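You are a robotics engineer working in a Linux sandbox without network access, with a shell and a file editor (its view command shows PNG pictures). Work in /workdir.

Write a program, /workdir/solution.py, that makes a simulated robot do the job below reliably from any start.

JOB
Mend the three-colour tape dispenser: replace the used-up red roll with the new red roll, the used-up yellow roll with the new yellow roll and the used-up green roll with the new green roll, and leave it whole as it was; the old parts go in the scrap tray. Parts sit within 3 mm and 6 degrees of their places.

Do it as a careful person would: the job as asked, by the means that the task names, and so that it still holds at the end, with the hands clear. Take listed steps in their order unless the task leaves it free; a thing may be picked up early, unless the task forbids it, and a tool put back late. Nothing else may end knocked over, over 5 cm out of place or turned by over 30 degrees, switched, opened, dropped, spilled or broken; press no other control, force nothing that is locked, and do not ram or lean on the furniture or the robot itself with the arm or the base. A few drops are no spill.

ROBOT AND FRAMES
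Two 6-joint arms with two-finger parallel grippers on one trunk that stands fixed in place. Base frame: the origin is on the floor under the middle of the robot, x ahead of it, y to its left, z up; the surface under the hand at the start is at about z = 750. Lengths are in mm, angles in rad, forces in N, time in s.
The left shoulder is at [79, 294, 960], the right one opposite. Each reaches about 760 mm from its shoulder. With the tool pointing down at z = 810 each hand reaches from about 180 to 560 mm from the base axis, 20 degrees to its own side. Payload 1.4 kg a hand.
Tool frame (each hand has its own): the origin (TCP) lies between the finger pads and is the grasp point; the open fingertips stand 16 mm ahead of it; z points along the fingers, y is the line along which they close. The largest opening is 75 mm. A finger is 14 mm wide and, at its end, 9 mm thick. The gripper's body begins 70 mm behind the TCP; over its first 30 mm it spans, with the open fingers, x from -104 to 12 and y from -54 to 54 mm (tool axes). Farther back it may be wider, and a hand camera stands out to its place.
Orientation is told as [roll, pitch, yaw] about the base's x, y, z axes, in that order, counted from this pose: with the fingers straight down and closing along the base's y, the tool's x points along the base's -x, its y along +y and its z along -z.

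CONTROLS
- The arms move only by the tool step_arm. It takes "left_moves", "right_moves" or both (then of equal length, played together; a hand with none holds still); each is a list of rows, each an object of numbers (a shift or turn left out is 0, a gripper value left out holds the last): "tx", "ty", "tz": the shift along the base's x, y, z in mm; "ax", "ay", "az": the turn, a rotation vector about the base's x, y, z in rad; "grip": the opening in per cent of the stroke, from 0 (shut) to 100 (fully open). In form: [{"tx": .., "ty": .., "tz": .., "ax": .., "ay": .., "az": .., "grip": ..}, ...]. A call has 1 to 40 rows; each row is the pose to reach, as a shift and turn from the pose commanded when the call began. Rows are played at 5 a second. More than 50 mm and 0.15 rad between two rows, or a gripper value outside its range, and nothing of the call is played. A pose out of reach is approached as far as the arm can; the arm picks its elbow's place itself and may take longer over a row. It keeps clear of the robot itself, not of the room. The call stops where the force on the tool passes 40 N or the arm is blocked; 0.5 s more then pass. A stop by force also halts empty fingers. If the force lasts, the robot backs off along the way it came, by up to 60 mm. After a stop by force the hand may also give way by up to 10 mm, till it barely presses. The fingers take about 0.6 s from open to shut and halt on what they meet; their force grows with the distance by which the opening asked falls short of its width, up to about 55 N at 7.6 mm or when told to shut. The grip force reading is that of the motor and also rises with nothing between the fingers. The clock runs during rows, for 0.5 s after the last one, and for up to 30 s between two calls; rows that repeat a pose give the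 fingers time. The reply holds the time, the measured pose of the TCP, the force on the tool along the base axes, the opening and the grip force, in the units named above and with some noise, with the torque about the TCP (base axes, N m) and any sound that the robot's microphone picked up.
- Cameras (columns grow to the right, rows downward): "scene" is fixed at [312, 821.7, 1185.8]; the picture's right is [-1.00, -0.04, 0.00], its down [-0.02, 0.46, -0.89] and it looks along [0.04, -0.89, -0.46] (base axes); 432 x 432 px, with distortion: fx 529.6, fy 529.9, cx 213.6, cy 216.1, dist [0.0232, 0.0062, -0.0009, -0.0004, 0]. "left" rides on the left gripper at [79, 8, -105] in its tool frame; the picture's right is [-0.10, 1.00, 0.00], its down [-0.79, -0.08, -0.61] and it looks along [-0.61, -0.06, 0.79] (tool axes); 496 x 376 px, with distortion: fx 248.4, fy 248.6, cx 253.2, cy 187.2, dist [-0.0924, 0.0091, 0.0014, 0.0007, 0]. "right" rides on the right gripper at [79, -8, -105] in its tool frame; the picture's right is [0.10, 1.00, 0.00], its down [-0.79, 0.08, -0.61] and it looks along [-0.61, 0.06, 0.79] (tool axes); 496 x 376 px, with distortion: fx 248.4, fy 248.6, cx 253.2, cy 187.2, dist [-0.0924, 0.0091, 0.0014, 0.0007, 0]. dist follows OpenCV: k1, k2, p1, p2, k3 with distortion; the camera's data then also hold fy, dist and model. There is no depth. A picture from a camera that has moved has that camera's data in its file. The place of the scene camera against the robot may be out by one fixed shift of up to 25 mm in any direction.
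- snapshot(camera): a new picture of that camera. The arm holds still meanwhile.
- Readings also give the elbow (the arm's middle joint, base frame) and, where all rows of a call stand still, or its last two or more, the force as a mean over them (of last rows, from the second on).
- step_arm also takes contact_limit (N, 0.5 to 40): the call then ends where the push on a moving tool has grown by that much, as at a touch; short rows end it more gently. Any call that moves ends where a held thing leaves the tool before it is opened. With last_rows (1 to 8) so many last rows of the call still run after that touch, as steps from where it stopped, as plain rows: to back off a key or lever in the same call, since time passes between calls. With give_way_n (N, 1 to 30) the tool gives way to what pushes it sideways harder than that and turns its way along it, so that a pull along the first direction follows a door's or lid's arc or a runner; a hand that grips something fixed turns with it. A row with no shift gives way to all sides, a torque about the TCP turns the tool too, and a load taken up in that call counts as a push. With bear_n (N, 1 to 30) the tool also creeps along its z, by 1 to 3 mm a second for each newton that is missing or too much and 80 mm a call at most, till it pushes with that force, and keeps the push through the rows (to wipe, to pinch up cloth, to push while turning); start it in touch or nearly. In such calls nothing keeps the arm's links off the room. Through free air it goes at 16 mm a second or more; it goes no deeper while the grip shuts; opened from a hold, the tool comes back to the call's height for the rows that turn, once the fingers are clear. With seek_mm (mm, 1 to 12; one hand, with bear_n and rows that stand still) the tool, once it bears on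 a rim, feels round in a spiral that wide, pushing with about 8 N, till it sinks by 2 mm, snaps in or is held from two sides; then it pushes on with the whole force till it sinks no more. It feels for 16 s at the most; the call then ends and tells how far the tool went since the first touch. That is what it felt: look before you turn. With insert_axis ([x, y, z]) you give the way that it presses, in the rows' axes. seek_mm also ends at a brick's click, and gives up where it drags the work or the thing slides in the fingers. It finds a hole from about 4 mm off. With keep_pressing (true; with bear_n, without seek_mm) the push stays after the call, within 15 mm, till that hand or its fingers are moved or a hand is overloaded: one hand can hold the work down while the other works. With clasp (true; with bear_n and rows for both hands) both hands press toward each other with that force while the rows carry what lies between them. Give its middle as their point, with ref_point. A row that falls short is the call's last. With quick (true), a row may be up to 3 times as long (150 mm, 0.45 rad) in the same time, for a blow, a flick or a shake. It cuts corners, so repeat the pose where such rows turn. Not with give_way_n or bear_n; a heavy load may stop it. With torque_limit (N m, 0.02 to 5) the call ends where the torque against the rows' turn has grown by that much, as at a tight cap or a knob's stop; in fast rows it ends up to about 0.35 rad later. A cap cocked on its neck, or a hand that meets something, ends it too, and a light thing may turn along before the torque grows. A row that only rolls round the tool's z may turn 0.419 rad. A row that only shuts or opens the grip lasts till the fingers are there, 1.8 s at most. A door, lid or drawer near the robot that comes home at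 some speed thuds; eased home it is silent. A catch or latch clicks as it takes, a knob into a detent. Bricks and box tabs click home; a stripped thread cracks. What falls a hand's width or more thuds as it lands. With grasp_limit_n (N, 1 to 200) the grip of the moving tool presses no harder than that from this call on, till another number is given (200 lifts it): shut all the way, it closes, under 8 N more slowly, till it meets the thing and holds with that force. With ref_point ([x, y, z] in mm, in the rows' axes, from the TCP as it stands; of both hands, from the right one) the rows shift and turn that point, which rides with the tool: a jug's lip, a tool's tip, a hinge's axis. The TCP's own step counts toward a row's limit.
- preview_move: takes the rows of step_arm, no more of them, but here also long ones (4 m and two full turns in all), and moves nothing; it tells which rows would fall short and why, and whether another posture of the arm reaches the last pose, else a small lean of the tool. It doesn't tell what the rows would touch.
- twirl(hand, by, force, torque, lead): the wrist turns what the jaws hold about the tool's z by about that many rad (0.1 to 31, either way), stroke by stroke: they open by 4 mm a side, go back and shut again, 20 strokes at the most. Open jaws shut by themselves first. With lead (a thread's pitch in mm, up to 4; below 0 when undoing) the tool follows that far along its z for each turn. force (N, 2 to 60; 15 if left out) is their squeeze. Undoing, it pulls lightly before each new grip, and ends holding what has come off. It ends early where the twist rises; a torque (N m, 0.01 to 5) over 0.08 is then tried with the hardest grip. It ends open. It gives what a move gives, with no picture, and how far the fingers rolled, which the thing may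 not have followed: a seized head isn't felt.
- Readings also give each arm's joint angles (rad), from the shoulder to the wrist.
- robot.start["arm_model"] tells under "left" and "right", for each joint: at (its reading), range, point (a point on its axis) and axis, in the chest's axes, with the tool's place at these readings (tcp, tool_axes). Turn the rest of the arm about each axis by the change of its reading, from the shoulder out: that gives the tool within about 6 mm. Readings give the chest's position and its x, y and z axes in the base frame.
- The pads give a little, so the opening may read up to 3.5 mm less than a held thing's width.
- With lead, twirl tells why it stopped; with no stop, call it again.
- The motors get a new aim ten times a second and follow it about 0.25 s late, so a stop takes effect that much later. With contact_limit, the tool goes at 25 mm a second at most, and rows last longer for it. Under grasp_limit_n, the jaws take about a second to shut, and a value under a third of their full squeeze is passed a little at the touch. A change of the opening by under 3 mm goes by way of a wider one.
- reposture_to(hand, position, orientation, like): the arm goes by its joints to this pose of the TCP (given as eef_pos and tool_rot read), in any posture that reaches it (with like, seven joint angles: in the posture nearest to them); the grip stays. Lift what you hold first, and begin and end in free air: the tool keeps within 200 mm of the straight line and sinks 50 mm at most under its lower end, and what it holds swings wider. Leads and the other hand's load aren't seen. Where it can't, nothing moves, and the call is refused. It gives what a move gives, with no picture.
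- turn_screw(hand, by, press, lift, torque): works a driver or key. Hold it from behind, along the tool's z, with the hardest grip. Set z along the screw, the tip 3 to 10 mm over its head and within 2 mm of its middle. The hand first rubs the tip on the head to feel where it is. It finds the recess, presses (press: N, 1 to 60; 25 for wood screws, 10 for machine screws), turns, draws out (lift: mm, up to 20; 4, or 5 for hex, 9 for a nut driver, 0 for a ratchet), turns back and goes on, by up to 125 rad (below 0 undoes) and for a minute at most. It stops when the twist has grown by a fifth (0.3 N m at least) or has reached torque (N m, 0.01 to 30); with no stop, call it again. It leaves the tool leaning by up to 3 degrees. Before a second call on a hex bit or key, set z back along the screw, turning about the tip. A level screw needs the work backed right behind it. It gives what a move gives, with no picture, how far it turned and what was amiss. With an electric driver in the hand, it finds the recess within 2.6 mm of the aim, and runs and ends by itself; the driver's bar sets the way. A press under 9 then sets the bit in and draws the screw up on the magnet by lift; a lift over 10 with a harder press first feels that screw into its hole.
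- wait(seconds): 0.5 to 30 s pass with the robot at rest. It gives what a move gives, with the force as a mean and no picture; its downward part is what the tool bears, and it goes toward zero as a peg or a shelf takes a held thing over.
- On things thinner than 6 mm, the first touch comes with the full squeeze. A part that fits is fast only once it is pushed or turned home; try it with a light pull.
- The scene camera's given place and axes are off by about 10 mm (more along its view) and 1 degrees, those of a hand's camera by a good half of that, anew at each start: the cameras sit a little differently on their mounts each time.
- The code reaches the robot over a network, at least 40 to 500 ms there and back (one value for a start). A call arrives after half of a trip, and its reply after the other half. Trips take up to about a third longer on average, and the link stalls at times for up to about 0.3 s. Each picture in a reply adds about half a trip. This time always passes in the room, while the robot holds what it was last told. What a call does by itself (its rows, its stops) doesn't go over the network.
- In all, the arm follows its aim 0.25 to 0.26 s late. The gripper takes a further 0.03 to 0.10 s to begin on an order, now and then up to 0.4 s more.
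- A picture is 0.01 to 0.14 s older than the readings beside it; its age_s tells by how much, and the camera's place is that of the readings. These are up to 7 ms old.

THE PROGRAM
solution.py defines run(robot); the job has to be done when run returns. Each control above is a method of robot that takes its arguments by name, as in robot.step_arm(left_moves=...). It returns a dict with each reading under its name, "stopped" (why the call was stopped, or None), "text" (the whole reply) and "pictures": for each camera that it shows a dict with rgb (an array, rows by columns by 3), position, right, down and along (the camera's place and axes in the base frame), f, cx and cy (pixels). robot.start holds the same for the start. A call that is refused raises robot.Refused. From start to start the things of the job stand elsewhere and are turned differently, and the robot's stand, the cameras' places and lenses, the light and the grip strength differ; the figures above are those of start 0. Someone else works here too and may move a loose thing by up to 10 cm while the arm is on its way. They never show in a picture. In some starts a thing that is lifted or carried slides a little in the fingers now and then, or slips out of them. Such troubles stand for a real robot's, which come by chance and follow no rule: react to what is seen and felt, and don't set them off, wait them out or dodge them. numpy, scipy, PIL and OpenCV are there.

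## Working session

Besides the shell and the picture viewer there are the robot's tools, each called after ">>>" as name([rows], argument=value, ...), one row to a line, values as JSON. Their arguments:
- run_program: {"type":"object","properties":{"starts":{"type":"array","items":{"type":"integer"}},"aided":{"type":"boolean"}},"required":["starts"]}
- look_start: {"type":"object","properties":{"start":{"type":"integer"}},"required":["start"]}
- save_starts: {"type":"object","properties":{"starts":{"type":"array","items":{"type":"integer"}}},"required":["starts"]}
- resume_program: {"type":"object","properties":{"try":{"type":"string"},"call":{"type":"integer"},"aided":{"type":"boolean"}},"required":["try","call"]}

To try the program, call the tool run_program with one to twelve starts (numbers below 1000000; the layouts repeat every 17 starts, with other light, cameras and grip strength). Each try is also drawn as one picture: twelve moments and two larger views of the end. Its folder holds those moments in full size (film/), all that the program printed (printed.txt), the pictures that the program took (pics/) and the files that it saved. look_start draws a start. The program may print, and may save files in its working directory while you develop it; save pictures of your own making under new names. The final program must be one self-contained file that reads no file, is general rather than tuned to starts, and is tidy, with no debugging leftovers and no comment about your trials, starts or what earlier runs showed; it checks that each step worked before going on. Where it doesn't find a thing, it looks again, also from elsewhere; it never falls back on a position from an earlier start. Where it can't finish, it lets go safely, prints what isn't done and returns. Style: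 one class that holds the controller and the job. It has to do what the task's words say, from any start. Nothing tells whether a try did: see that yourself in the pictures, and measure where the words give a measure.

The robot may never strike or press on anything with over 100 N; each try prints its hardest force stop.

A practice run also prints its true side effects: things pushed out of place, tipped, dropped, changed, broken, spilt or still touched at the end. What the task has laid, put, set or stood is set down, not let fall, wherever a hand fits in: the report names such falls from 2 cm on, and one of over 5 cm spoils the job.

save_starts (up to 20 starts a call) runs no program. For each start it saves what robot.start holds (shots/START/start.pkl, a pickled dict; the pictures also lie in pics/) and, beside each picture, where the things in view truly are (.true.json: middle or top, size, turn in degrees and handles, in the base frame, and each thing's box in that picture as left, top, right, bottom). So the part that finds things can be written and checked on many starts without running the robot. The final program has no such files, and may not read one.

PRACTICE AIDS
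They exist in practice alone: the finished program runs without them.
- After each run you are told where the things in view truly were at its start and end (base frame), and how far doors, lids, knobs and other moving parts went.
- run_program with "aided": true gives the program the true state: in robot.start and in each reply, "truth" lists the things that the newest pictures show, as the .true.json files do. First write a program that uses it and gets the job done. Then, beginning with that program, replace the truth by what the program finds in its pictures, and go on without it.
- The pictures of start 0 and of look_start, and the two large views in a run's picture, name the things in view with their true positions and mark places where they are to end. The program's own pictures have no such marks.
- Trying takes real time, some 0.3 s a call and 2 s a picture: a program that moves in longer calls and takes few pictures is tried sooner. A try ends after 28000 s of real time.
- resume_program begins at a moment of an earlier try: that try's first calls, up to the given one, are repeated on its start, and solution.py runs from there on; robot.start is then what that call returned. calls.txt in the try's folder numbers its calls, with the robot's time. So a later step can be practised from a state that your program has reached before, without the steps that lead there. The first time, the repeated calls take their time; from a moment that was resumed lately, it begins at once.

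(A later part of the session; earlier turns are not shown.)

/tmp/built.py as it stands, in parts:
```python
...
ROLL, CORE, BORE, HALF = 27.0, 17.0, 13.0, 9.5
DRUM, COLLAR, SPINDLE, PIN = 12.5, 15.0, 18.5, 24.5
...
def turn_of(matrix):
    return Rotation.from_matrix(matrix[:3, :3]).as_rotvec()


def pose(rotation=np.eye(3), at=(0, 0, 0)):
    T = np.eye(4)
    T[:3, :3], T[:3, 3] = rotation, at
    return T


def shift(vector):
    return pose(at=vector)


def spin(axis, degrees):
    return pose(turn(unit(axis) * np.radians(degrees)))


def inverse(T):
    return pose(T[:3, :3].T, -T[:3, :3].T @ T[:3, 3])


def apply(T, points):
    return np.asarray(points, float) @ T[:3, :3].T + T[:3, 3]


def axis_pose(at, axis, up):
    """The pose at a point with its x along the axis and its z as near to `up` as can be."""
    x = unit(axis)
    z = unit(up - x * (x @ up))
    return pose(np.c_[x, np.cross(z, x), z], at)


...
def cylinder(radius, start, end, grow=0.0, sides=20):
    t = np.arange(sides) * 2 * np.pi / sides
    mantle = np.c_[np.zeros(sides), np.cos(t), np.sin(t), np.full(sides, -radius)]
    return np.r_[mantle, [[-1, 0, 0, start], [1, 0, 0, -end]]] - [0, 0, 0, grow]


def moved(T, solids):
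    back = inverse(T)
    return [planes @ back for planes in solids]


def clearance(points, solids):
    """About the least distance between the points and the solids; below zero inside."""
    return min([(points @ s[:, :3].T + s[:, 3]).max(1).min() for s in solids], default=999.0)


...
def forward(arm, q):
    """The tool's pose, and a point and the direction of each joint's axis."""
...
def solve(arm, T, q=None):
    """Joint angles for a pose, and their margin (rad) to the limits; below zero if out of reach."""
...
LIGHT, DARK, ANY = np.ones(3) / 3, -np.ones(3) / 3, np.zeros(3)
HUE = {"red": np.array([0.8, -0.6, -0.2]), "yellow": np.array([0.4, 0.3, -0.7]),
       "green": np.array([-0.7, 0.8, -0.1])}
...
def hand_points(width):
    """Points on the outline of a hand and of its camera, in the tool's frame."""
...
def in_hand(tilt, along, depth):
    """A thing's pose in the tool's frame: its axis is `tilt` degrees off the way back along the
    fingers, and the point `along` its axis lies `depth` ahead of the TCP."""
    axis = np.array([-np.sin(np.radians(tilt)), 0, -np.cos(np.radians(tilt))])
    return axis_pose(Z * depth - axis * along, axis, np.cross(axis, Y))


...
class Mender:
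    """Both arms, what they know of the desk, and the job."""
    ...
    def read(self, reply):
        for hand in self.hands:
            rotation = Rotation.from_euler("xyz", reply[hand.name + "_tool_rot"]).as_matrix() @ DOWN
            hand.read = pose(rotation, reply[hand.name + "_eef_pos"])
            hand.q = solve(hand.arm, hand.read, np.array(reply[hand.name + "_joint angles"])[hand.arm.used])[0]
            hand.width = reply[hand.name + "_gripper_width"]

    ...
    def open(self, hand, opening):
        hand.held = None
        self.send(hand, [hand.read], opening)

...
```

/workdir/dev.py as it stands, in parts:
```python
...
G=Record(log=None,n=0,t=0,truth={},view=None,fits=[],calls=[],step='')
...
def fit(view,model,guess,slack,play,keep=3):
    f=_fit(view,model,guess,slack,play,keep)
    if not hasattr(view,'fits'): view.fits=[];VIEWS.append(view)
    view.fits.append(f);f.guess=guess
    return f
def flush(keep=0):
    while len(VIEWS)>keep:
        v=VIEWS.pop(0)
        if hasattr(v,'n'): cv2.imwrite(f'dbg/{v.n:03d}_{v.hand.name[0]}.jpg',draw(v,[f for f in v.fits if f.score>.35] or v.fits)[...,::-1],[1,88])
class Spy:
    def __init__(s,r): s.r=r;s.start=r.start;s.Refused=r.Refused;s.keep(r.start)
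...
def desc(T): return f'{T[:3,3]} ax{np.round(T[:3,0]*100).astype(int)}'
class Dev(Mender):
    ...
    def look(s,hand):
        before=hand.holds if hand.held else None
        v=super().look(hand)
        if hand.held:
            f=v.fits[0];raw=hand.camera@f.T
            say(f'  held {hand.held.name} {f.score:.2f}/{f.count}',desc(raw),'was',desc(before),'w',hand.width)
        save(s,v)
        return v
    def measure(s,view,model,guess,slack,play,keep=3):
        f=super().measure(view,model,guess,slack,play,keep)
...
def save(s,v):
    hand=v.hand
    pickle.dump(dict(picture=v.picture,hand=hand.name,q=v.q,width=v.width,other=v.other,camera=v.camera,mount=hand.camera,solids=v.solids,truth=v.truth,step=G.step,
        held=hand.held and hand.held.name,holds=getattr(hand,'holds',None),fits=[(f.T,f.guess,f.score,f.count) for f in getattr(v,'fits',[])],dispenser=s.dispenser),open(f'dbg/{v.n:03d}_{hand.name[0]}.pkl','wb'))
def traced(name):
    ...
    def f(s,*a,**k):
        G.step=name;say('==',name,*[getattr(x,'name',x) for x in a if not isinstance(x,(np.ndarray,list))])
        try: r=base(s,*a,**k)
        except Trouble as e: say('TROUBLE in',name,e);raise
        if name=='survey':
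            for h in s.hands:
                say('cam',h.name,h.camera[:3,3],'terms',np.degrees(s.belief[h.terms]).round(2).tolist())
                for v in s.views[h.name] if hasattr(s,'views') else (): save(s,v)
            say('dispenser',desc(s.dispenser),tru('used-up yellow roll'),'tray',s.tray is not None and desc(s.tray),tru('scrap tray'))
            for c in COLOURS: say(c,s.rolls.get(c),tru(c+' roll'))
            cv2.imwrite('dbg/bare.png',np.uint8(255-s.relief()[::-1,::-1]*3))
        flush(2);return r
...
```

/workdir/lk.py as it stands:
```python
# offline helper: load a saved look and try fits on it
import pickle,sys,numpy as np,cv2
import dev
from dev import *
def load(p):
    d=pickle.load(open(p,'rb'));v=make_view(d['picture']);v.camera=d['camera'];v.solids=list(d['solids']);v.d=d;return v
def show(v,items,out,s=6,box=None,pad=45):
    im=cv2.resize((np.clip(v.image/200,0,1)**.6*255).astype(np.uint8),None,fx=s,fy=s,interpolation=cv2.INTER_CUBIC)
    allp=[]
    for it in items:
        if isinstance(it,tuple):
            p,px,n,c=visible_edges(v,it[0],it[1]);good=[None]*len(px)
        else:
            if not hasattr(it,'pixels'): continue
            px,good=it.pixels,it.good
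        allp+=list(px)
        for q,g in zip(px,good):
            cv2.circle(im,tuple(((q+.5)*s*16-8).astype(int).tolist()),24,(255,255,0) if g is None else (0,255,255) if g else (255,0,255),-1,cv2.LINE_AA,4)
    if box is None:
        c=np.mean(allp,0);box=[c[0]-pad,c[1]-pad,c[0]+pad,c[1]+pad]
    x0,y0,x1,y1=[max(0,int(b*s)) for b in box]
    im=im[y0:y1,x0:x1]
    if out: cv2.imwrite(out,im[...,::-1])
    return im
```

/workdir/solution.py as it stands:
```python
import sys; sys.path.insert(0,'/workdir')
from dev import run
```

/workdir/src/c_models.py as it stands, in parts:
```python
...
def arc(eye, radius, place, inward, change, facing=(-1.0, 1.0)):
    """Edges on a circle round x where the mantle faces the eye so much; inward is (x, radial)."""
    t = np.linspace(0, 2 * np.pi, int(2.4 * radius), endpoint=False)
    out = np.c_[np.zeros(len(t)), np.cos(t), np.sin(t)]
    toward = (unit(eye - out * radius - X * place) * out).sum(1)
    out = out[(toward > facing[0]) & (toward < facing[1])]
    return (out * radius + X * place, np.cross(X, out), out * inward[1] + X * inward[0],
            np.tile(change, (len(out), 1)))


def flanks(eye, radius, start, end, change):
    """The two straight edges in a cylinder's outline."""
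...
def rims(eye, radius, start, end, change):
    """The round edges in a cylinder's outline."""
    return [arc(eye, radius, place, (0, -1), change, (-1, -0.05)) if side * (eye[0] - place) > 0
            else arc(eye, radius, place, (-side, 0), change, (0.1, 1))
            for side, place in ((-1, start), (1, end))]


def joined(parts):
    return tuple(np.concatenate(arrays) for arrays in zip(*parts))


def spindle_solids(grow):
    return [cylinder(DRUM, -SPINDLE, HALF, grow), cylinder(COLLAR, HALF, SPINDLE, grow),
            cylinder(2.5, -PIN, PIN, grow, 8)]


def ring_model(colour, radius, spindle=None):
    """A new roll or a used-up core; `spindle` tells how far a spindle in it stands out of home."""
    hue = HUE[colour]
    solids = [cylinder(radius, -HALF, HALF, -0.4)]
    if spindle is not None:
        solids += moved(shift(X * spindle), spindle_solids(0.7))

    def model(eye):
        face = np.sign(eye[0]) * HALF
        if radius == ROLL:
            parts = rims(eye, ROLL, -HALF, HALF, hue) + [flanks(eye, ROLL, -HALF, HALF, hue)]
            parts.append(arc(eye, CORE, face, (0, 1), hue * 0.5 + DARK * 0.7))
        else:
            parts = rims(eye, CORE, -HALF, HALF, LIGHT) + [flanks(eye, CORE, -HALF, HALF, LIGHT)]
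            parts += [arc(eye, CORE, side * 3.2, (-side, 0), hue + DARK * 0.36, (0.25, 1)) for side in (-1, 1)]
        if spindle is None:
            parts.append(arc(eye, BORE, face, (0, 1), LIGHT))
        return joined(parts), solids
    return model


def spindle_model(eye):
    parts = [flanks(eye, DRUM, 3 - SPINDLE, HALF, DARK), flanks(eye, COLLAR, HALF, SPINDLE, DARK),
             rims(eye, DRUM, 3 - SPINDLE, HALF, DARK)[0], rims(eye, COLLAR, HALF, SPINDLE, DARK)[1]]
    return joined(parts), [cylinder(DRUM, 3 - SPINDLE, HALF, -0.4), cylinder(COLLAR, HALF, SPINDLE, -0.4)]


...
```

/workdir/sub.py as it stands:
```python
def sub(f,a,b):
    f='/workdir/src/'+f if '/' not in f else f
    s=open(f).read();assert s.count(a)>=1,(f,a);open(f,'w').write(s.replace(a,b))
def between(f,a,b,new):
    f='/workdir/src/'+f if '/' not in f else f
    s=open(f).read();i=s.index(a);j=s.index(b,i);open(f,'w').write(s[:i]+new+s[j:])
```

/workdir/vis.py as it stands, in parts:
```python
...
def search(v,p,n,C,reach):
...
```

View /workdir/v/a.png

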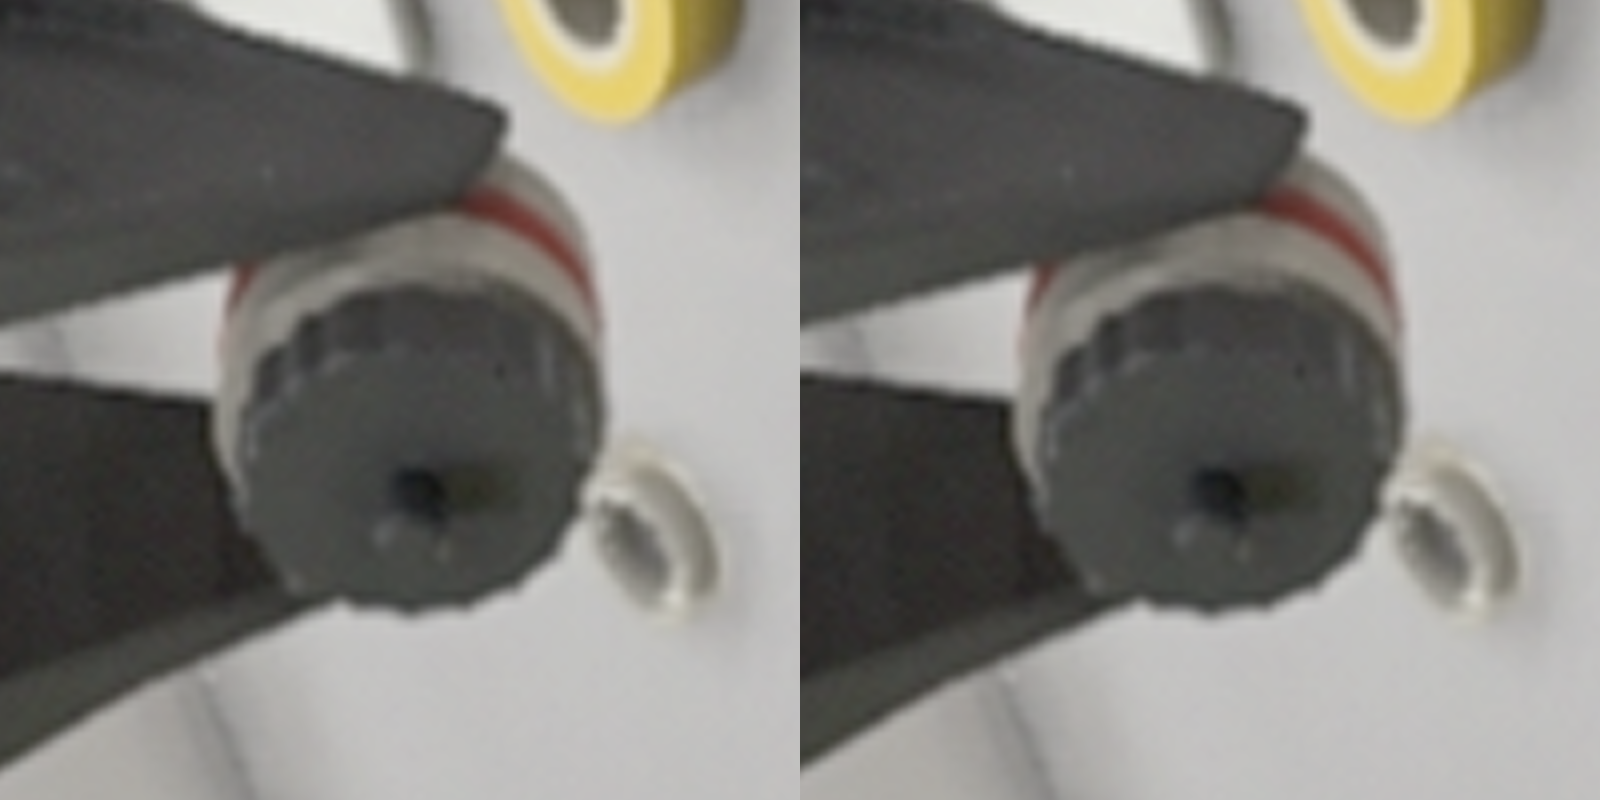

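```bash
cd /workdir && python3 - <<'EOF'
from sub import *
between('c_models.py','def ring_model','def spindle_model','''def ring_model(colour, radius, spindle=None):
    """A new roll or a used-up core; `spindle` tells how far a spindle in it stands out of home."""
    hue = HUE[colour]
    solids = [cylinder(radius, -HALF, HALF, -0.4)]
    if spindle is not None:
        solids += moved(shift(X * spindle), spindle_solids(-0.4))

    def model(eye):
        face, outline = np.sign(eye[0]) * HALF, hue if radius == ROLL else ANY
        parts = rims(eye, radius, -HALF, HALF, outline) + [flanks(eye, radius, -HALF, HALF, outline)]
        if radius == ROLL:
            parts.append(arc(eye, CORE, face, (0, 1), hue * 0.5 + DARK * 0.7))
        else:
            parts += [arc(eye, CORE, side * 3.2, (-side, 0), hue + DARK * 0.36, (0.12, 1)) for side in (-1, 1)]
        if spindle is None:
            parts.append(arc(eye, BORE, face, (0, 1), LIGHT))
        else:
            collar = (COLLAR, HALF + spindle, SPINDLE + spindle, DARK)
            parts += rims(eye, *collar)[spindle > 0:] + [flanks(eye, *collar)]
        return joined(parts), solids
    return model


''')
sub('c_models.py','int(2.4 * radius)','int(3.2 * radius)')
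s=open('dev.py').read()
s=s.replace("""[...,::-1],[1,88])
""","""[...,::-1],[1,88]);save(G.m,v)
""",1)
s=s.replace("""        save(s,v)
        return v
    def measure""","""        v.step=G.step;v.held=hand.held and hand.held.name;v.holds=getattr(hand,'holds',None)
        return v
    def measure""")
s=s.replace("""step=G.step,
        held=hand.held and hand.held.name,holds=getattr(hand,'holds',None),""","""step=getattr(v,'step',''),
        held=getattr(v,'held',None),holds=getattr(v,'holds',None),""")
s=s.replace("""                for v in s.views[h.name] if hasattr(s,'views') else (): save(s,v)
""","")
open('dev.py','w').write(s)
EOF
python3 - <<'EOF'
from lk import *
ims=[]
m=ring_model('red',CORE,0)
v=load('runs/012_start12/dbg/050_l.pkl')
g=inverse(v.camera)@axis_pose((399.6,50.9,910.8),(.28,.77,.57),Z)
f=fit(v,m,g,15,.04);print(f.score,f.count,(v.camera@f.T)[:3,3],np.sqrt(np.diag(f.spread))[:3]);ims.append(show(v,[f],None,5))
for n in('046_r','048_r'):
    v=load(f'runs/012_start12/dbg/{n}.pkl');v.solids=v.solids[:-4]
    g=v.d['fits'][0][1];f=fit(v,m,g,8,.15);print(f.score,f.count,desc(v.d['mount']@f.T),np.sqrt(np.diag(f.spread))[:3]);ims.append(show(v,[f],None,5))
v=load(f'runs/012_start12/dbg/040_r.pkl');g=inverse(v.camera)@v.d['dispenser']@shift(X*54);f=fit(v,m,g,5,.03);print(f.score,f.count,desc(v.camera@f.T));ims.append(show(v,[f],None,5))
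cv2.imwrite('v/a.png',np.hstack([cv2.resize(i,(450,450)) for i in ims])[...,::-1])
EOF
```

```text
0.6847826086956522 63 [399.6  50.9 912.5] [0.2 0.4 1.4]
0.9024390243902439 74 [-4.7 -0.1  9.3] ax[-92   0  40] [0.3 0.2 1.9]
0.9753086419753086 79 [-5.  -0.1  9.7] ax[-91  -1  40] [0.2 0.1 0.9]
0.8934426229508197 109 [347.6  81.  793.3] ax[63 77 -2]
```

View /workdir/v/a.png

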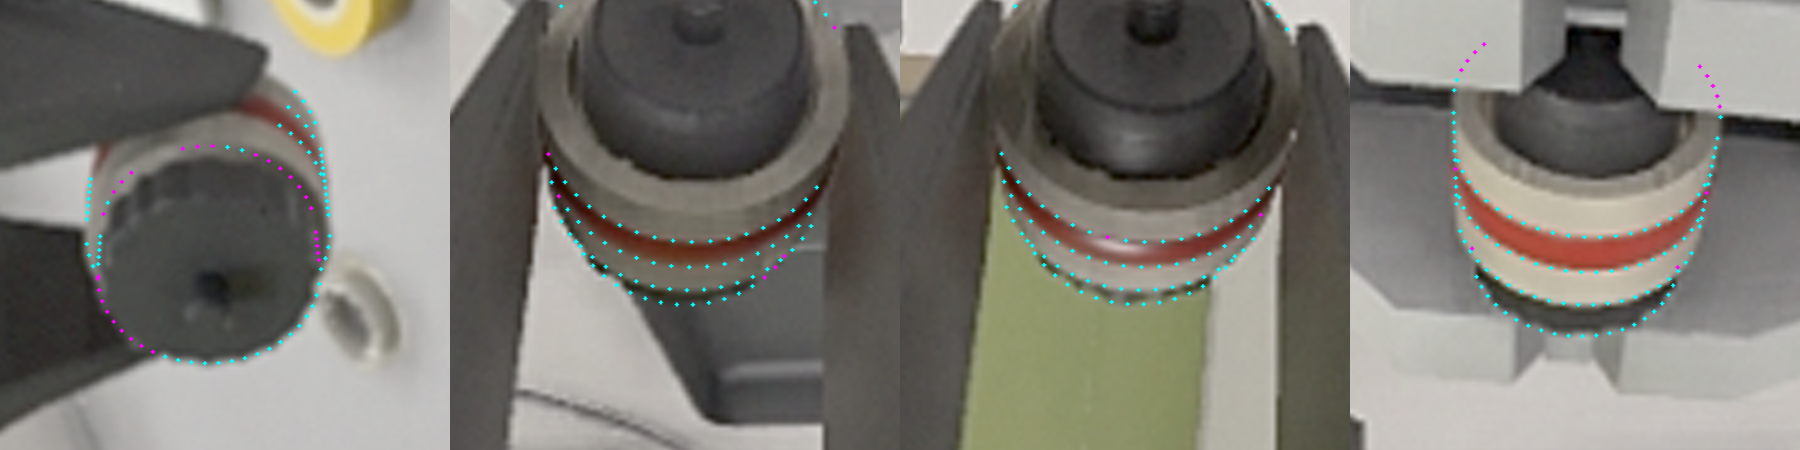

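>>> run_program(starts=[12], aided=true)

```text
start 12: the program ran to its end; ended at 96 s after 32 calls; force stops 0; side effects: none; picture: runs/013_start12/film.png
truly, at the start (base frame, mm): three-colour tape dispenser middle [297.0, 49.0, 778.0], turned -130.0 degrees; ribbed spindle middle [349.0, 76.0, 795.0], turned -135.0 degrees; ribbed spindle middle [314.0, 35.0, 795.0], turned -135.0 degrees; ribbed spindle middle [279.0, -7.0, 795.0], turned -135.0 degrees; red roll middle [232.0, -138.0, 759.0], turned -164.0 degrees; yellow roll middle [416.0, -126.0, 759.0], turned -4.0 degrees; green roll middle [324.0, -271.0, 763.0], turned -122.0 degrees; used-up red roll middle [349.0, 76.0, 795.0], turned 50.0 degrees; used-up yellow roll middle [314.0, 35.0, 795.0], turned 50.0 degrees; used-up green roll middle [279.0, -7.0, 795.0], turned 50.0 degrees; scrap top [415.0, 280.0, 754.0], turned -116.0 degrees; supply tray middle [307.0, -263.0, 756.0], turned -91.0 degrees; scrap tray middle [415.0, 280.0, 762.0], turned -116.0 degrees; clear tape roll middle [551.0, -172.0, 756.0], turned -90.0 degrees; empty tape core middle [572.0, -17.0, 787.0], turned 100.0 degrees; tape spindle middle [572.0, -13.0, 787.0], turned 90.0 degrees
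truly, at the end (base frame, mm): three-colour tape dispenser middle [297.0, 49.0, 778.0], turned -130.0 degrees; ribbed spindle middle [349.0, 76.0, 795.0], turned -135.0 degrees; ribbed spindle middle [314.0, 35.0, 795.0], turned -135.0 degrees; ribbed spindle middle [279.0, -7.0, 795.0], turned -135.0 degrees; red roll middle [232.0, -138.0, 759.0], turned -164.0 degrees; yellow roll middle [416.0, -126.0, 759.0], turned -4.0 degrees; green roll middle [324.0, -271.0, 763.0], turned -122.0 degrees; used-up red roll middle [349.0, 76.0, 795.0], turned 50.0 degrees; used-up yellow roll middle [314.0, 35.0, 795.0], turned 50.0 degrees; used-up green roll middle [279.0, -7.0, 795.0], turned 50.0 degrees; scrap top [415.0, 280.0, 754.0], turned -116.0 degrees; supply tray middle [307.0, -263.0, 756.0], turned -91.0 degrees; scrap tray middle [415.0, 280.0, 762.0], turned -116.0 degrees; clear tape roll middle [551.0, -172.0, 756.0], turned -90.0 degrees; front right aerial middle [620.0, 353.0, 820.0], turned to -16.2 degrees (shut 0.0, open -75.0); tape dispenser middle [562.0, -13.0, 776.0], turned -90.0 degrees
truly, parts that move: front right aerial turns from 0 (shut) to -75 (open) degrees: -16.2 at the start, -16.2 to -16.2 on the way, -16.2 at the end; right aerial turns from 0 (shut) to -75 (open) degrees: -5.1 at the start, -5.1 to -5.1 on the way, -5.1 at the end; tape end slides from 0 (shut) to 90 (open) mm: 0 at the start, 0 to 0 on the way, 0 at the end
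```

```bash
cd /workdir && cat > L <<'EOF'
#!/bin/bash
# show the log of a run by number
grep -v "learn\|cam \|0 calls" runs/$(printf %03d $((10#$1)))_*/log.txt | tail -n +${2:-1} | head -n ${3:-500}
EOF
chmod +x L; ./L 13; cat runs/013_start12/printed.txt; tail -5 runs/013_start12/calls.txt | cut -c1-300
```

```text
[0 t0] == survey
[24 t54] dispenser [313.4  40.9 793.4] ax[63 78  0] [314.  35. 795.] tray [413.6 288.  749.9] ax[-91  42   0] [415. 280. 762.]
[24 t54] red [ 237.4 -136.7  759.2] [ 232. -138.  759.]
[24 t54] yellow [ 417.6 -124.2  749.5] [ 416. -126.  759.]
[24 t54] green [ 339.5 -276.3  759.6] [ 324. -271.  763.]
[24 t54] == stage red
[24 t54] == pick right new red roll
[26 t89]   measure v26 0.97/192 [ 233.9 -133.1  758. ] ax[  0  -1 100] off [-3.5  3.5 -1.2] 0.5deg
[28 t92] !! step_arm None ["right hand out of reach, approached as far as the arm can: row 2 (row 2: the arm would meet the robot's body; short by 4.0 mm and 0.0 rad)"]
[29 t93] !! step_arm None ["right hand out of reach, approached as far as the arm can: row 1 (row 1: the arm would meet the robot's body; short by 4.0 mm and 0.0 rad)"]
[30 t94] !! step_arm None ["right hand out of reach, approached as far as the arm can: row 1 (row 1: the arm would meet the robot's body; short by 13.0 mm and 0.0 rad)"]
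[31 t95] !! step_arm None ["right hand out of reach, approached as far as the arm can: row 1 (row 1: the arm would meet the robot's body; short by 13.0 mm and 0.0 rad)"]
[32 t96] !! step_arm None ["right hand out of reach, approached as far as the arm can: row 1 (row 1: the arm would meet the robot's body; short by 12.0 mm and 0.0 rad)"]
[32 t96]   settle right 3 calls err [ 0.3  0.7 12.5] 0.3deg False
[32 t96] TROUBLE in pick something keeps the right hand from the new red roll
[32 t96] TROUBLE in stage something keeps the right hand from the new red roll
[32 t96] END something keeps the right hand from the new red roll
[32 t96] cpu 40.066896592
28 92.0 s step_arm
29 92.8 s step_arm
30 93.7 s step_arm
31 94.6 s step_arm
32 95.5 s step_arm
```

```bash
cd /workdir && cat x_body.py | head -60; cat t_body.py | head -50; python3 - <<'EOF'
from lk import *
np.set_printoptions(precision=2)
for run in ('012','013'):
    c=pickle.load(open(f'runs/{run}_start12/calls.pkl','rb'))
    for i in (26,27,28,29,30):
        k,kw,r=c[i]
        if 'right_eef_pos' not in r: continue
        T=pose(Rotation.from_euler('xyz',r['right_tool_rot']).as_matrix()@DOWN,r['right_eef_pos'])
        P=apply(T,HAND_POINTS);d=[clearance(P[j:j+1],TRUNK) for j in range(len(P))];j=np.argmin(d)
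        print(run,i+1,r['right_eef_pos'],r['right_tool_rot'],r['right_joint angles'],round(min(d),1),HAND_POINTS[j],P[j], [round(v,1) for v in list(kw['right_moves'][-1].values())[:3]])
EOF
```

```text
from dev import *
import re
def run(robot):
    m=Mender(robot);h=m.right;out=[];f=open('log.txt','w')
    def probe(tag,a,b,psi,lean,side=0,grip=None):
        R=spin(Z,psi)@pose(DOWN)@spin(X,side)@spin(Y,-lean);P=np.linspace(a,b,21)
        path=[shift((330,-330,950))@R,shift((*a[:2],950))@R]+[shift(p)@R for p in P]
        rows=[dict(zip(("tx","ty","tz","ax","ay","az"),np.r_[T[:3,3]-h.read[:3,3],turn_of(T@inverse(h.read))].tolist())) for T in path]
        if grip is not None: rows[0]['grip']=grip
        r=robot.preview_move(right_moves=rows);g=re.search(r'\(row (\d+): ([^;]*); short by ([\d.]+)',r['text'])
        if not g: print(tag,'none',r['text'][:100],list(r),file=f);return
        p=P[max(0,int(g[1])-3)]-unit(np.subtract(b,a))*float(g[3]);T=shift(p)@R
        print(tag,g[1],g[2],p,'cam',apply(T,(79,0,-105)),file=f);out.append((g[2],T))
    probe('top',(140,-130,920),(140,-130,820),60,0)
    probe('end',(140,-560,830),(140,-430,830),90,0)
    probe('end b',(140,-580,830),(140,-430,830),-60,0)
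    probe('front',(230,-130,830),(130,-130,830),0,0)
    probe('front shut',(260,-130,830),(130,-130,830),90,0,grip=0)
    probe('front open',(260,-130,830),(130,-130,830),90,0)
    probe('camera top',(200,-130,850),(200,-130,740),0,0)
    for psi in(-60,-30,0,30,60):
      for lean in(-20,-10,10,30):
        probe(f'roll {psi} {lean}',(186,-455,860),(186,-455,760),psi,lean)
    pickle.dump(out,open('prev.pkl','wb'))
from mock import *
import re
o=pickle.load(open('/workdir/runs/010_start12/prev.pkl','rb'));m=Mender(Mock(12));h=m.right
for y,z,psi,lean,r in o:
    g=re.search(r'\(row (\d+): ([^;]*); short by ([\d.]+)',r['text'])
    if (psi,lean)==(0,17): print(f'\n{y} {z}',end=': ')
    if not g: print(f'[{psi},{lean}] none',end=' | ');continue
    x=330-10*(int(g[1])-2)+float(g[3]);T=shift((x,y,z))@spin(Z,psi)@pose(DOWN)@spin(Y,-lean)
    q,_=solve(h.arm,T);_,P,_=forward(h.arm,q)
    print(f'[{psi},{lean}] {"B" if "body" in g[2] else g[2][:9]} x{x:.0f} cam{apply(T,(79,0,-105)).round().astype(int).tolist()}',end=' | ')
print(o[30][4]['right hand would fall short'][:100])
012 27 [234.1, -143.2, 789.6] [0.026, -0.666, 1.743] [0.443, 0.101, 0.0, 2.639, 0.225, 0.925, -1.25] 21.1 [-66.75  51.5  -49.75] [ 181.07 -131.18  871.  ] [-0.9, 6.0, -36.7]
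012 28 [233.6, -144.9, 775.9] [0.028, -0.665, 1.742] [0.438, 0.162, 0.0, 2.658, 0.148, 0.923, -1.255] 19.5 [-81.   51.5 -55. ] [ 179.46 -124.91  870.28] [-0.3, -1.8, -14.6]
012 29 [235.0, -145.4, 767.4] [0.014, -0.667, 1.758] [0.435, 0.204, 0.0, 2.669, 0.094, 0.925, -1.269] 18.8 [-90.5  51.5 -58.5] [ 178.79 -120.96  869.91] [0.2, -0.1, -8.8]
012 30 [233.3, -145.4, 766.5] [0.023, -0.661, 1.752] [0.44, 0.208, 0.0, 2.669, 0.096, 0.929, -1.264] 17.7 [-90.5  51.5 -58.5] [ 177.71 -120.2   869.16] [-1.2, 0.4, -0.3]
012 31 [234.7, -145.9, 766.0] [0.021, -0.662, 1.752] [0.435, 0.213, 0.0, 2.665, 0.094, 0.927, -1.267] 19.0 [-90.5  51.5 -58.5] [ 179.   -120.76  868.62] [0.0, 0.0, 0.0]
013 27 [234.0, -141.2, 792.4] [0.01, -0.424, 1.759] [0.627, 0.086, 0.0, 2.567, 0.311, 1.183, -1.1] 16.4 [-66.75  51.5  -49.75] [ 176.39 -111.29  865.67] [-2.2, 6.5, -36.1]
013 28 [233.7, -141.1, 782.0] [0.01, -0.426, 1.758] [0.627, 0.126, 0.0, 2.583, 0.251, 1.183, -1.098] 14.2 [-81.   51.5 -55. ] [ 174.18 -100.65  866.02] [-0.8, -0.6, -14.9]
013 29 [233.6, -141.0, 782.0] [0.01, -0.426, 1.758] [0.628, 0.126, 0.0, 2.583, 0.251, 1.183, -1.098] 14.1 [-81.   51.5 -55. ] [ 174.08 -100.55  866.02] [-0.5, -0.7, -12.4]
013 30 [233.6, -141.1, 782.0] [0.01, -0.426, 1.758] [0.628, 0.126, 0.0, 2.583, 0.251, 1.183, -1.098] 14.1 [-81.   51.5 -55. ] [ 174.08 -100.65  866.02] [-0.4, -0.8, -12.4]
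013 31 [233.6, -141.1, 782.0] [0.012, -0.426, 1.758] [0.628, 0.126, 0.0, 2.583, 0.251, 1.183, -1.098] 14.2 [-81.   51.5 -55. ] [ 174.2  -100.67  866.12] [-0.4, -0.7, -12.4]
```

```bash
cd /workdir && cat > x_body2.py <<'EOF'
from dev import *
import re
def run(robot):
    m=Mender(robot);h=m.right;out=[];f=open('log.txt','w');rng=np.random.default_rng(0);n=0
    while n<220:
        y=rng.uniform(-480,-40);z=rng.uniform(762,800);tilt=rng.choice([17,25,32,39,4,-8,-18]);yaw=rng.uniform(-120,120)
        grip=in_hand(tilt,0,12);place=np.array([220,y,z])
        R=axis_pose((0,0,0),Z,h.arm.points[0]-place)@spin(X,yaw)@inverse(grip)
        P=np.linspace((330,y,z),(150,y,z),19)
        if min(solve(h.arm,shift(p)@R)[1] for p in P[[0,8,12]])<0.1: continue
        n+=1
        q0=solve(h.arm,shift(P[0]+Z*150)@R)[0]
        path=[forward(h.arm,q)[0] for q in np.linspace(h.q,q0,7)[1:]]+[shift(p)@R for p in P]
        rows=[dict(zip(("tx","ty","tz","ax","ay","az"),np.r_[T[:3,3]-h.read[:3,3],turn_of(T@inverse(h.read))].tolist())) for T in path]
        rows[0]['grip']=93
        try: r=robot.preview_move(right_moves=rows)
        except robot.Refused as e: print(e,file=f);continue
        g=re.search(r'\(row (\d+): ([^;]*); short by ([\d.]+)',r['text'])
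        if n<4: print(r,file=f)
        if not g: out.append(('none',shift(P[-1])@R,tilt,yaw));continue
        if int(g[1])<8: out.append(('early '+g[2],R,tilt,yaw));continue
        p=P[int(g[1])-7]+X*float(g[3]);out.append((g[2],shift(p)@R,tilt,yaw))
    pickle.dump((out,h.arm),open('prev.pkl','wb'))
EOF
cp solution.py /tmp/sol_dev.py; echo "import sys; sys.path.insert(0,'/workdir'); from x_body2 import run" > solution.py
```

```text
(no output)
```

>>> run_program(starts=[12], aided=true)

```text
start 12: the program ran to its end; ended at 44 s after 220 calls; force stops 0; side effects: none; picture: runs/014_start12/film.png
truly, at the start (base frame, mm): three-colour tape dispenser middle [297.0, 49.0, 778.0], turned -130.0 degrees; ribbed spindle middle [349.0, 76.0, 795.0], turned -135.0 degrees; ribbed spindle middle [314.0, 35.0, 795.0], turned -135.0 degrees; ribbed spindle middle [279.0, -7.0, 795.0], turned -135.0 degrees; red roll middle [232.0, -138.0, 759.0], turned -164.0 degrees; yellow roll middle [416.0, -126.0, 759.0], turned -4.0 degrees; green roll middle [324.0, -271.0, 763.0], turned -122.0 degrees; used-up red roll middle [349.0, 76.0, 795.0], turned 50.0 degrees; used-up yellow roll middle [314.0, 35.0, 795.0], turned 50.0 degrees; used-up green roll middle [279.0, -7.0, 795.0], turned 50.0 degrees; scrap top [415.0, 280.0, 754.0], turned -116.0 degrees; supply tray middle [307.0, -263.0, 756.0], turned -91.0 degrees; scrap tray middle [415.0, 280.0, 762.0], turned -116.0 degrees; clear tape roll middle [551.0, -172.0, 756.0], turned -90.0 degrees; empty tape core middle [572.0, -17.0, 787.0], turned 100.0 degrees; tape spindle middle [572.0, -13.0, 787.0], turned 90.0 degrees
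truly, at the end (base frame, mm): three-colour tape dispenser middle [297.0, 49.0, 778.0], turned -130.0 degrees; ribbed spindle middle [349.0, 76.0, 795.0], turned -135.0 degrees; ribbed spindle middle [314.0, 35.0, 795.0], turned -135.0 degrees; ribbed spindle middle [279.0, -7.0, 795.0], turned -135.0 degrees; red roll middle [232.0, -138.0, 759.0], turned -164.0 degrees; yellow roll middle [416.0, -126.0, 759.0], turned -4.0 degrees; green roll middle [324.0, -271.0, 763.0], turned -122.0 degrees; used-up red roll middle [349.0, 76.0, 795.0], turned 50.0 degrees; used-up yellow roll middle [314.0, 35.0, 795.0], turned 50.0 degrees; used-up green roll middle [279.0, -7.0, 795.0], turned 50.0 degrees; scrap top [415.0, 280.0, 754.0], turned -116.0 degrees; supply tray middle [307.0, -263.0, 756.0], turned -91.0 degrees; scrap tray middle [415.0, 280.0, 762.0], turned -116.0 degrees; clear tape roll middle [551.0, -172.0, 756.0], turned -90.0 degrees; empty tape core middle [572.0, -17.0, 787.0], turned 100.0 degrees; tape spindle middle [572.0, -13.0, 787.0], turned 90.0 degrees
```

```bash
cd /workdir && cp /tmp/sol_dev.py solution.py; cut -c1-700 runs/014_start12/log.txt | head -4; python3 - <<'EOF'
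from lk import *
import collections
out,arm=pickle.load(open('runs/014_start12/prev.pkl','rb'))
print(collections.Counter(o[0] for o in out))
rows=[]
for why,T,tilt,yaw in out:
    if 'body' in why and 'early' not in why:
        P=apply(T,HAND_POINTS);d=[clearance(P[j:j+1],TRUNK) for j in range(len(P))];j=np.argmin(d)
        q=solve(arm,T)[0]
        rows.append((min(d),tilt,yaw,T[:3,3],HAND_POINTS[j],P[j],q))
rows.sort(key=lambda r:-r[0])
print(np.percentile([r[0] for r in rows],[0,10,25,50,75,90,100]))
for r in rows[:45]+rows[-8:]: print(f'{r[0]:.0f} tilt {r[1]} yaw {r[2]:.0f}',*[x.round().astype(int) for x in r[3:6]],r[6])
EOF
```

```text
{'stopped': None, 'text': "right hand would fall short: row 18, 19, 20, 21, 22, 23, 24, 25 (row 18: the arm would meet the robot's body; short by 13.0 mm and 0.0 rad; no clear posture reaches the last pose from here)", 'right hand would fall short': "row 18, 19, 20, 21, 22, 23, 24, 25 (row 18: the arm would meet the robot's body; short by 13.0 mm and 0.0 rad; no clear posture reaches the last pose from here)", 'truth': [{'name': 'three-colour tape dispenser', 'centre': [297.0, 49.0, 778.0], 'size': [179.0, 154.0, 57.0], 'yaw': -130.0, 'tilt': 0, 'foot_top_z': [750.0, 807.0]}, {'name': 'ribbed spindle', 'centre': [349.0, 76.0, 795.0], 'size': [30.0, 30.0, 49.0], 'yaw': -135.0, 'tilt': 90, 'fo
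{'stopped': None, 'text': "right hand would fall short: row 18, 19, 20, 21, 22, 23, 24, 25 (row 18: the arm would meet the robot's body; short by 8.0 mm and 0.0 rad; no clear posture reaches the last pose from here)", 'right hand would fall short': "row 18, 19, 20, 21, 22, 23, 24, 25 (row 18: the arm would meet the robot's body; short by 8.0 mm and 0.0 rad; no clear posture reaches the last pose from here)", 'truth': [{'name': 'three-colour tape dispenser', 'centre': [297.0, 49.0, 778.0], 'size': [179.0, 154.0, 57.0], 'yaw': -130.0, 'tilt': 0, 'foot_top_z': [750.0, 807.0]}, {'name': 'ribbed spindle', 'centre': [349.0, 76.0, 795.0], 'size': [30.0, 30.0, 49.0], 'yaw': -135.0, 'tilt': 90, 'foot
{'stopped': None, 'text': "right hand would fall short: row 18, 19, 20, 21, 22, 23, 24, 25 (row 18: the arm would meet the robot's body; short by 8.0 mm and 0.0 rad; no clear posture reaches the last pose from here)", 'right hand would fall short': "row 18, 19, 20, 21, 22, 23, 24, 25 (row 18: the arm would meet the robot's body; short by 8.0 mm and 0.0 rad; no clear posture reaches the last pose from here)", 'truth': [{'name': 'three-colour tape dispenser', 'centre': [297.0, 49.0, 778.0], 'size': [179.0, 154.0, 57.0], 'yaw': -130.0, 'tilt': 0, 'foot_top_z': [750.0, 807.0]}, {'name': 'ribbed spindle', 'centre': [349.0, 76.0, 795.0], 'size': [30.0, 30.0, 49.0], 'yaw': -135.0, 'tilt': 90, 'foot
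Counter({"the arm would meet the robot's body": 214, 'early the arm would meet the other arm': 4, 'none': 2})
[-24.1  -8.   -1.4   6.5   8.2  15.   19.9]
20 tilt 17 yaw 95 [ 249 -182  805] [-67  52 -50] [ 178 -180  872] [ 0.5  0.1  2.5  0.6  1.3 -1.8]
20 tilt 25 yaw 75 [ 247 -132  791] [-76  52 -53] [ 178 -120  872] [ 0.6  0.2  2.4  0.5  1.1 -1.5]
19 tilt 32 yaw 77 [242 -88 785] [-76  52 -53] [179 -94 871] [ 0.7  0.3  2.3  0.5  1.  -1.6]
19 tilt 17 yaw 83 [ 247 -173  805] [-62  52 -48] [ 179 -162  869] [ 0.6  0.1  2.5  0.6  1.3 -1.6]
17 tilt 25 yaw 49 [236 -97 794] [-67  52 -50] [177 -69 867] [ 0.8  0.2  2.5  0.3  1.2 -1. ]
17 tilt 39 yaw 76 [ 231 -166  792] [-62  52 -48] [ 177 -173  868] [ 0.3  0.2  2.5  0.5  0.9 -1.7]
17 tilt 25 yaw 94 [ 235 -271  800] [-59  51 -46] [ 177 -252  866] [-0.  -0.   2.6  0.7  1.2 -1.9]
17 tilt 4 yaw 71 [ 261 -134  804] [-90  52 -58] [176 -81 869] [ 0.8  0.2  2.3  0.6  1.5 -1.2]
17 tilt 39 yaw 54 [ 231 -137  784] [-72  52 -52] [ 176 -124  869] [ 0.5  0.1  2.7  0.1  0.9 -1.2]
17 tilt 32 yaw 47 [235 -80 778] [-81  52 -55] [177 -52 868] [ 0.7  0.2  2.5  0.1  1.1 -1. ]
17 tilt 4 yaw 115 [ 249 -312  812] [-72  52 -52] [ 177 -268  868] [ 0.1 -0.1  2.6  0.6  1.5 -1.8]
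16 tilt 39 yaw 50 [ 233 -101  775] [-81  52 -55] [176 -84 868] [ 0.6  0.2  2.6  0.   1.  -1.1]
16 tilt 39 yaw 61 [ 229 -112  796] [-56  50 -44] [ 176 -116  865] [ 0.6  0.2  2.5  0.3  0.9 -1.3]
16 tilt 4 yaw -108 [ 242 -281  804] [-86 -52 -57] [ 176 -351  867] [-0.1 -0.1  2.7  0.6  1.6  1.7]
16 tilt 17 yaw 100 [ 237 -275  808] [-56  50 -44] [ 176 -254  866] [ 0.1 -0.1  2.6  0.7  1.3 -1.8]
16 tilt 4 yaw -90 [ 255 -359  801] [-95 -52 -60] [ 176 -426  867] [-0.5  0.   2.6  0.5  1.6  1.5]
16 tilt 25 yaw -74 [ 236 -419  800] [-59 -51 -46] [ 176 -432  867] [-0.5  0.   2.6  0.5  2.   1.5]
16 tilt 17 yaw 74 [ 237 -226  795] [-76  52 -53] [ 176 -178  868] [ 0.4 -0.   2.7  0.5  1.3 -1.4]
16 tilt 39 yaw 76 [ 230 -241  782] [-72  52 -52] [ 176 -226  867] [-0.1  0.1  2.7  0.5  0.9 -1.8]
16 tilt 17 yaw 78 [ 254 -121  788] [-86  52 -57] [174 -99 868] [ 0.7  0.3  2.4  0.5  1.3 -1.5]
15 tilt 25 yaw 64 [ 232 -186  800] [-59  51 -46] [ 175 -162  866] [ 0.4 -0.   2.6  0.4  1.1 -1.3]
15 tilt 17 yaw 62 [238 -45 810] [-53  50 -41] [175 -37 864] [ 0.9  0.3  2.2  0.5  1.3 -1.1]
15 tilt 17 yaw 84 [ 263 -123  778] [-100   52  -62] [ 173 -100  867] [ 0.7  0.3  2.3  0.5  1.3 -1.6]
14 tilt 17 yaw 84 [264 -66 780] [-95  52 -60] [174 -59 865] [ 0.8  0.4  2.2  0.6  1.3 -1.6]
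14 tilt 17 yaw -80 [ 241 -415  799] [-67 -52 -50] [ 173 -436  866] [-0.5  0.1  2.5  0.5  1.9  1.5]
13 tilt 25 yaw 52 [ 231 -150  796] [  6  62 -62] [ 173 -188  850] [ 0.6  0.   2.6  0.3  1.2 -1. ]
13 tilt -8 yaw 74 [ 244 -224  781] [-104   54  -70] [ 173 -121  836] [ 0.7  0.2  2.5  0.5  1.7 -1. ]
12 tilt -8 yaw 60 [ 244 -167  783] [-104   54  -70] [172 -64 838] [ 0.9  0.3  2.3  0.5  1.7 -0.9]
12 tilt 4 yaw 75 [ 268 -117  794] [-100   52  -62] [172 -67 863] [ 0.8  0.3  2.3  0.5  1.5 -1.3]
12 tilt 4 yaw 66 [265 -70 791] [-100   52  -62] [172 -14 860] [ 0.9  0.4  2.1  0.6  1.5 -1.2]
12 tilt -8 yaw 104 [ 253 -296  802] [-104   54  -70] [ 172 -200  857] [ 0.4  0.   2.6  0.5  1.7 -1.5]
12 tilt -8 yaw 118 [ 253 -337  780] [-104   54  -70] [ 172 -241  835] [ 0.2  0.1  2.7  0.3  1.7 -1.7]
12 tilt 39 yaw 62 [ 226 -188  803] [  6  62 -62] [ 172 -241  847] [ 0.2 -0.   2.7  0.4  0.9 -1.5]
11 tilt -18 yaw -120 [ 245 -245  778] [-104  -54  -70] [ 171 -355  812] [-0.2  0.2  2.8  0.2  1.3  1.5]
11 tilt -8 yaw -110 [ 259 -303  808] [-104  -54  -70] [ 170 -390  863] [-0.4 -0.   2.6  0.5  1.4  1.6]
11 tilt 25 yaw -76 [ 229 -355  809] [  6 -62 -62] [ 171 -316  862] [-0.1 -0.1  2.7  0.6  2.   1.5]
11 tilt -8 yaw 59 [ 259 -106  779] [-104   54  -70] [171 -18 834] [ 1.   0.5  2.1  0.6  1.7 -0.9]
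10 tilt 25 yaw -63 [ 218 -470  808] [  6 -60 -48] [ 170 -425  849] [-0.7  0.   2.6  0.4  2.   1.2]
10 tilt -18 yaw 50 [ 207 -311  801] [  6  60 -48] [ 170 -263  848] [ 0.3  0.2  2.5  0.7  1.7 -0.5]
10 tilt -18 yaw 104 [ 256 -290  796] [-104   54  -70] [ 170 -190  830] [ 0.5  0.1  2.6  0.4  1.9 -1.3]
10 tilt 4 yaw 101 [274 -66 795] [-95  52 -60] [170 -78 862] [ 0.9  0.4  2.1  0.6  1.5 -1.8]
10 tilt -18 yaw -72 [ 208 -227  785] [  6 -60 -48] [ 170 -275  832] [0.  0.3 2.5 0.5 1.3 0.8]
9 tilt -18 yaw -43 [ 210 -325  795] [  6 -60 -48] [ 169 -370  843] [-0.4  0.3  2.4  0.7  1.4  0.4]
9 tilt 17 yaw 26 [ 219 -393  798] [ 109   22 -130] [  78 -359  890] [-0.5 -0.1  2.8  0.3  1.4 -0.4]
9 tilt -18 yaw -90 [ 204 -130  778] [  6 -41   8] [ 169 -154  772] [0.5 0.3 2.5 0.4 1.3 1.2]
-16 tilt 17 yaw 6 [ 229 -372  801] [ 109    0 -130] [  94 -327  894] [-0.4 -0.2  2.8  0.3  1.5 -0.1]
-17 tilt 32 yaw 16 [ 239 -141  783] [ 109   22 -130] [ 143 -273  835] [ 0.6  0.   2.8 -0.2  1.3 -0.4]
-17 tilt 32 yaw 53 [ 279 -366  772] [ 109   22 -115] [ 136 -428  812] [-0.5  0.1  2.7 -0.   1.1 -1. ]
-19 tilt 32 yaw 12 [ 239 -127  780] [ 109   22 -130] [ 140 -256  833] [ 0.7  0.   2.8 -0.2  1.4 -0.3]
-20 tilt 25 yaw -17 [ 245 -287  810] [ 109  -22 -130] [  90 -274  882] [ 0.1 -0.3  2.8  0.2  1.7  0.3]
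-20 tilt 4 yaw -22 [ 204 -316  782] [ 109  -22 -130] [  90 -281  904] [-0.2 -0.   2.7  0.4  1.6  0.3]
-22 tilt 4 yaw 12 [ 206 -332  803] [ 109   22 -130] [  88 -312  925] [-0.2 -0.1  2.7  0.5  1.6 -0.2]
-24 tilt 4 yaw 22 [ 195 -310  798] [ 109   22 -100] [  79 -326  890] [ 0.  -0.1  2.7  0.5  1.5 -0.3]
```

```bash
cd /workdir && python3 - <<'EOF'
from lk import *
out,arm=pickle.load(open('runs/014_start12/prev.pkl','rb'))
Ts=[T for why,T,_,_ in out if 'body' in why and 'early' not in why]
w=35
def stats(P):
    d=np.array([clearance(apply(T,P),TRUNK) for T in Ts]);return np.percentile(d,[10,25,50,75,90,97,100]),d
print(stats(hand_points(70))[0])
for a in [(-6,3,15),(-25,8,-12),(-38,10,-30),(6,22,-48)]:
  for b in [(-104,20,-62),(-104,26,-62),(-104,26,-70),(-104,32,-66),(-90,26,-55)]:
    ex=np.concatenate([np.linspace((a[0],s*(w+a[1]),a[2]),(b[0],s*(w+b[1]),b[2]),13) for s in(-1,1)])
    print(a,b,stats(np.r_[hand_points(70),ex])[0])
# surface points of the finger (convex hull of both edges)
F=np.array([(x,s*(w+t),z) for x,z,t in FINGER for s in(1,)])
def surf(F,n=7): return np.concatenate([np.linspace(a,b,n) for a in F for b in F])
P=surf(F);P=np.r_[P,P*(1,-1,1),hand_points(70)];print('hull',stats(P)[0])
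EOF
```

```text
[-8.7 -1.   7.5 10.  15.8 19.1 21.2]
(-6, 3, 15) (-104, 20, -62) [-8.7 -1.   7.4  9.9 13.  14.7 15.6]
(-6, 3, 15) (-104, 26, -62) [-8.7 -1.2  6.3  9.4 11.  12.1 13.7]
(-6, 3, 15) (-104, 26, -70) [-8.7 -1.   6.5  9.6 12.4 14.1 16.6]
(-6, 3, 15) (-104, 32, -66) [-8.7 -2.6  5.9  8.9 10.1 11.3 12.8]
(-6, 3, 15) (-90, 26, -55) [-8.7 -1.   7.2  9.4 10.8 11.5 12.8]
(-25, 8, -12) (-104, 20, -62) [-8.7 -1.   7.4  9.9 13.2 15.1 16.2]
(-25, 8, -12) (-104, 26, -62) [-8.7 -1.   6.4  9.6 11.5 13.  14. ]
(-25, 8, -12) (-104, 26, -70) [-8.7 -1.   6.4  9.8 13.3 14.4 17.4]
(-25, 8, -12) (-104, 32, -66) [-8.7 -2.6  6.3  9.3 10.7 12.2 14.8]
(-25, 8, -12) (-90, 26, -55) [-8.7 -1.   7.4  9.6 11.  12.8 13.8]
(-38, 10, -30) (-104, 20, -62) [-8.7 -1.   7.4  9.9 14.2 17.  18.1]
(-38, 10, -30) (-104, 26, -62) [-8.7 -1.   6.3  9.6 12.5 14.8 17.5]
(-38, 10, -30) (-104, 26, -70) [-8.7 -1.3  6.5  9.8 14.4 16.7 18.9]
(-38, 10, -30) (-104, 32, -66) [-8.7 -2.6  6.3  9.6 12.  14.6 17. ]
(-38, 10, -30) (-90, 26, -55) [-8.7 -1.   7.4  9.6 11.5 13.9 15.4]
(6, 22, -48) (-104, 20, -62) [-8.7 -1.   7.3  9.9 14.1 18.  21.2]
(6, 22, -48) (-104, 26, -62) [-8.7 -1.5  6.3  9.5 12.2 16.9 19.9]
(6, 22, -48) (-104, 26, -70) [-8.7 -1.4  6.5  9.6 13.6 17.9 21.2]
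(6, 22, -48) (-104, 32, -66) [-8.7 -2.8  6.1  9.4 11.5 16.4 19.9]
(6, 22, -48) (-90, 26, -55) [-8.7 -1.4  7.3  9.6 11.  15.8 19.9]
hull [-8.7 -1.   7.3 10.  15.2 18.1 19.2]
```

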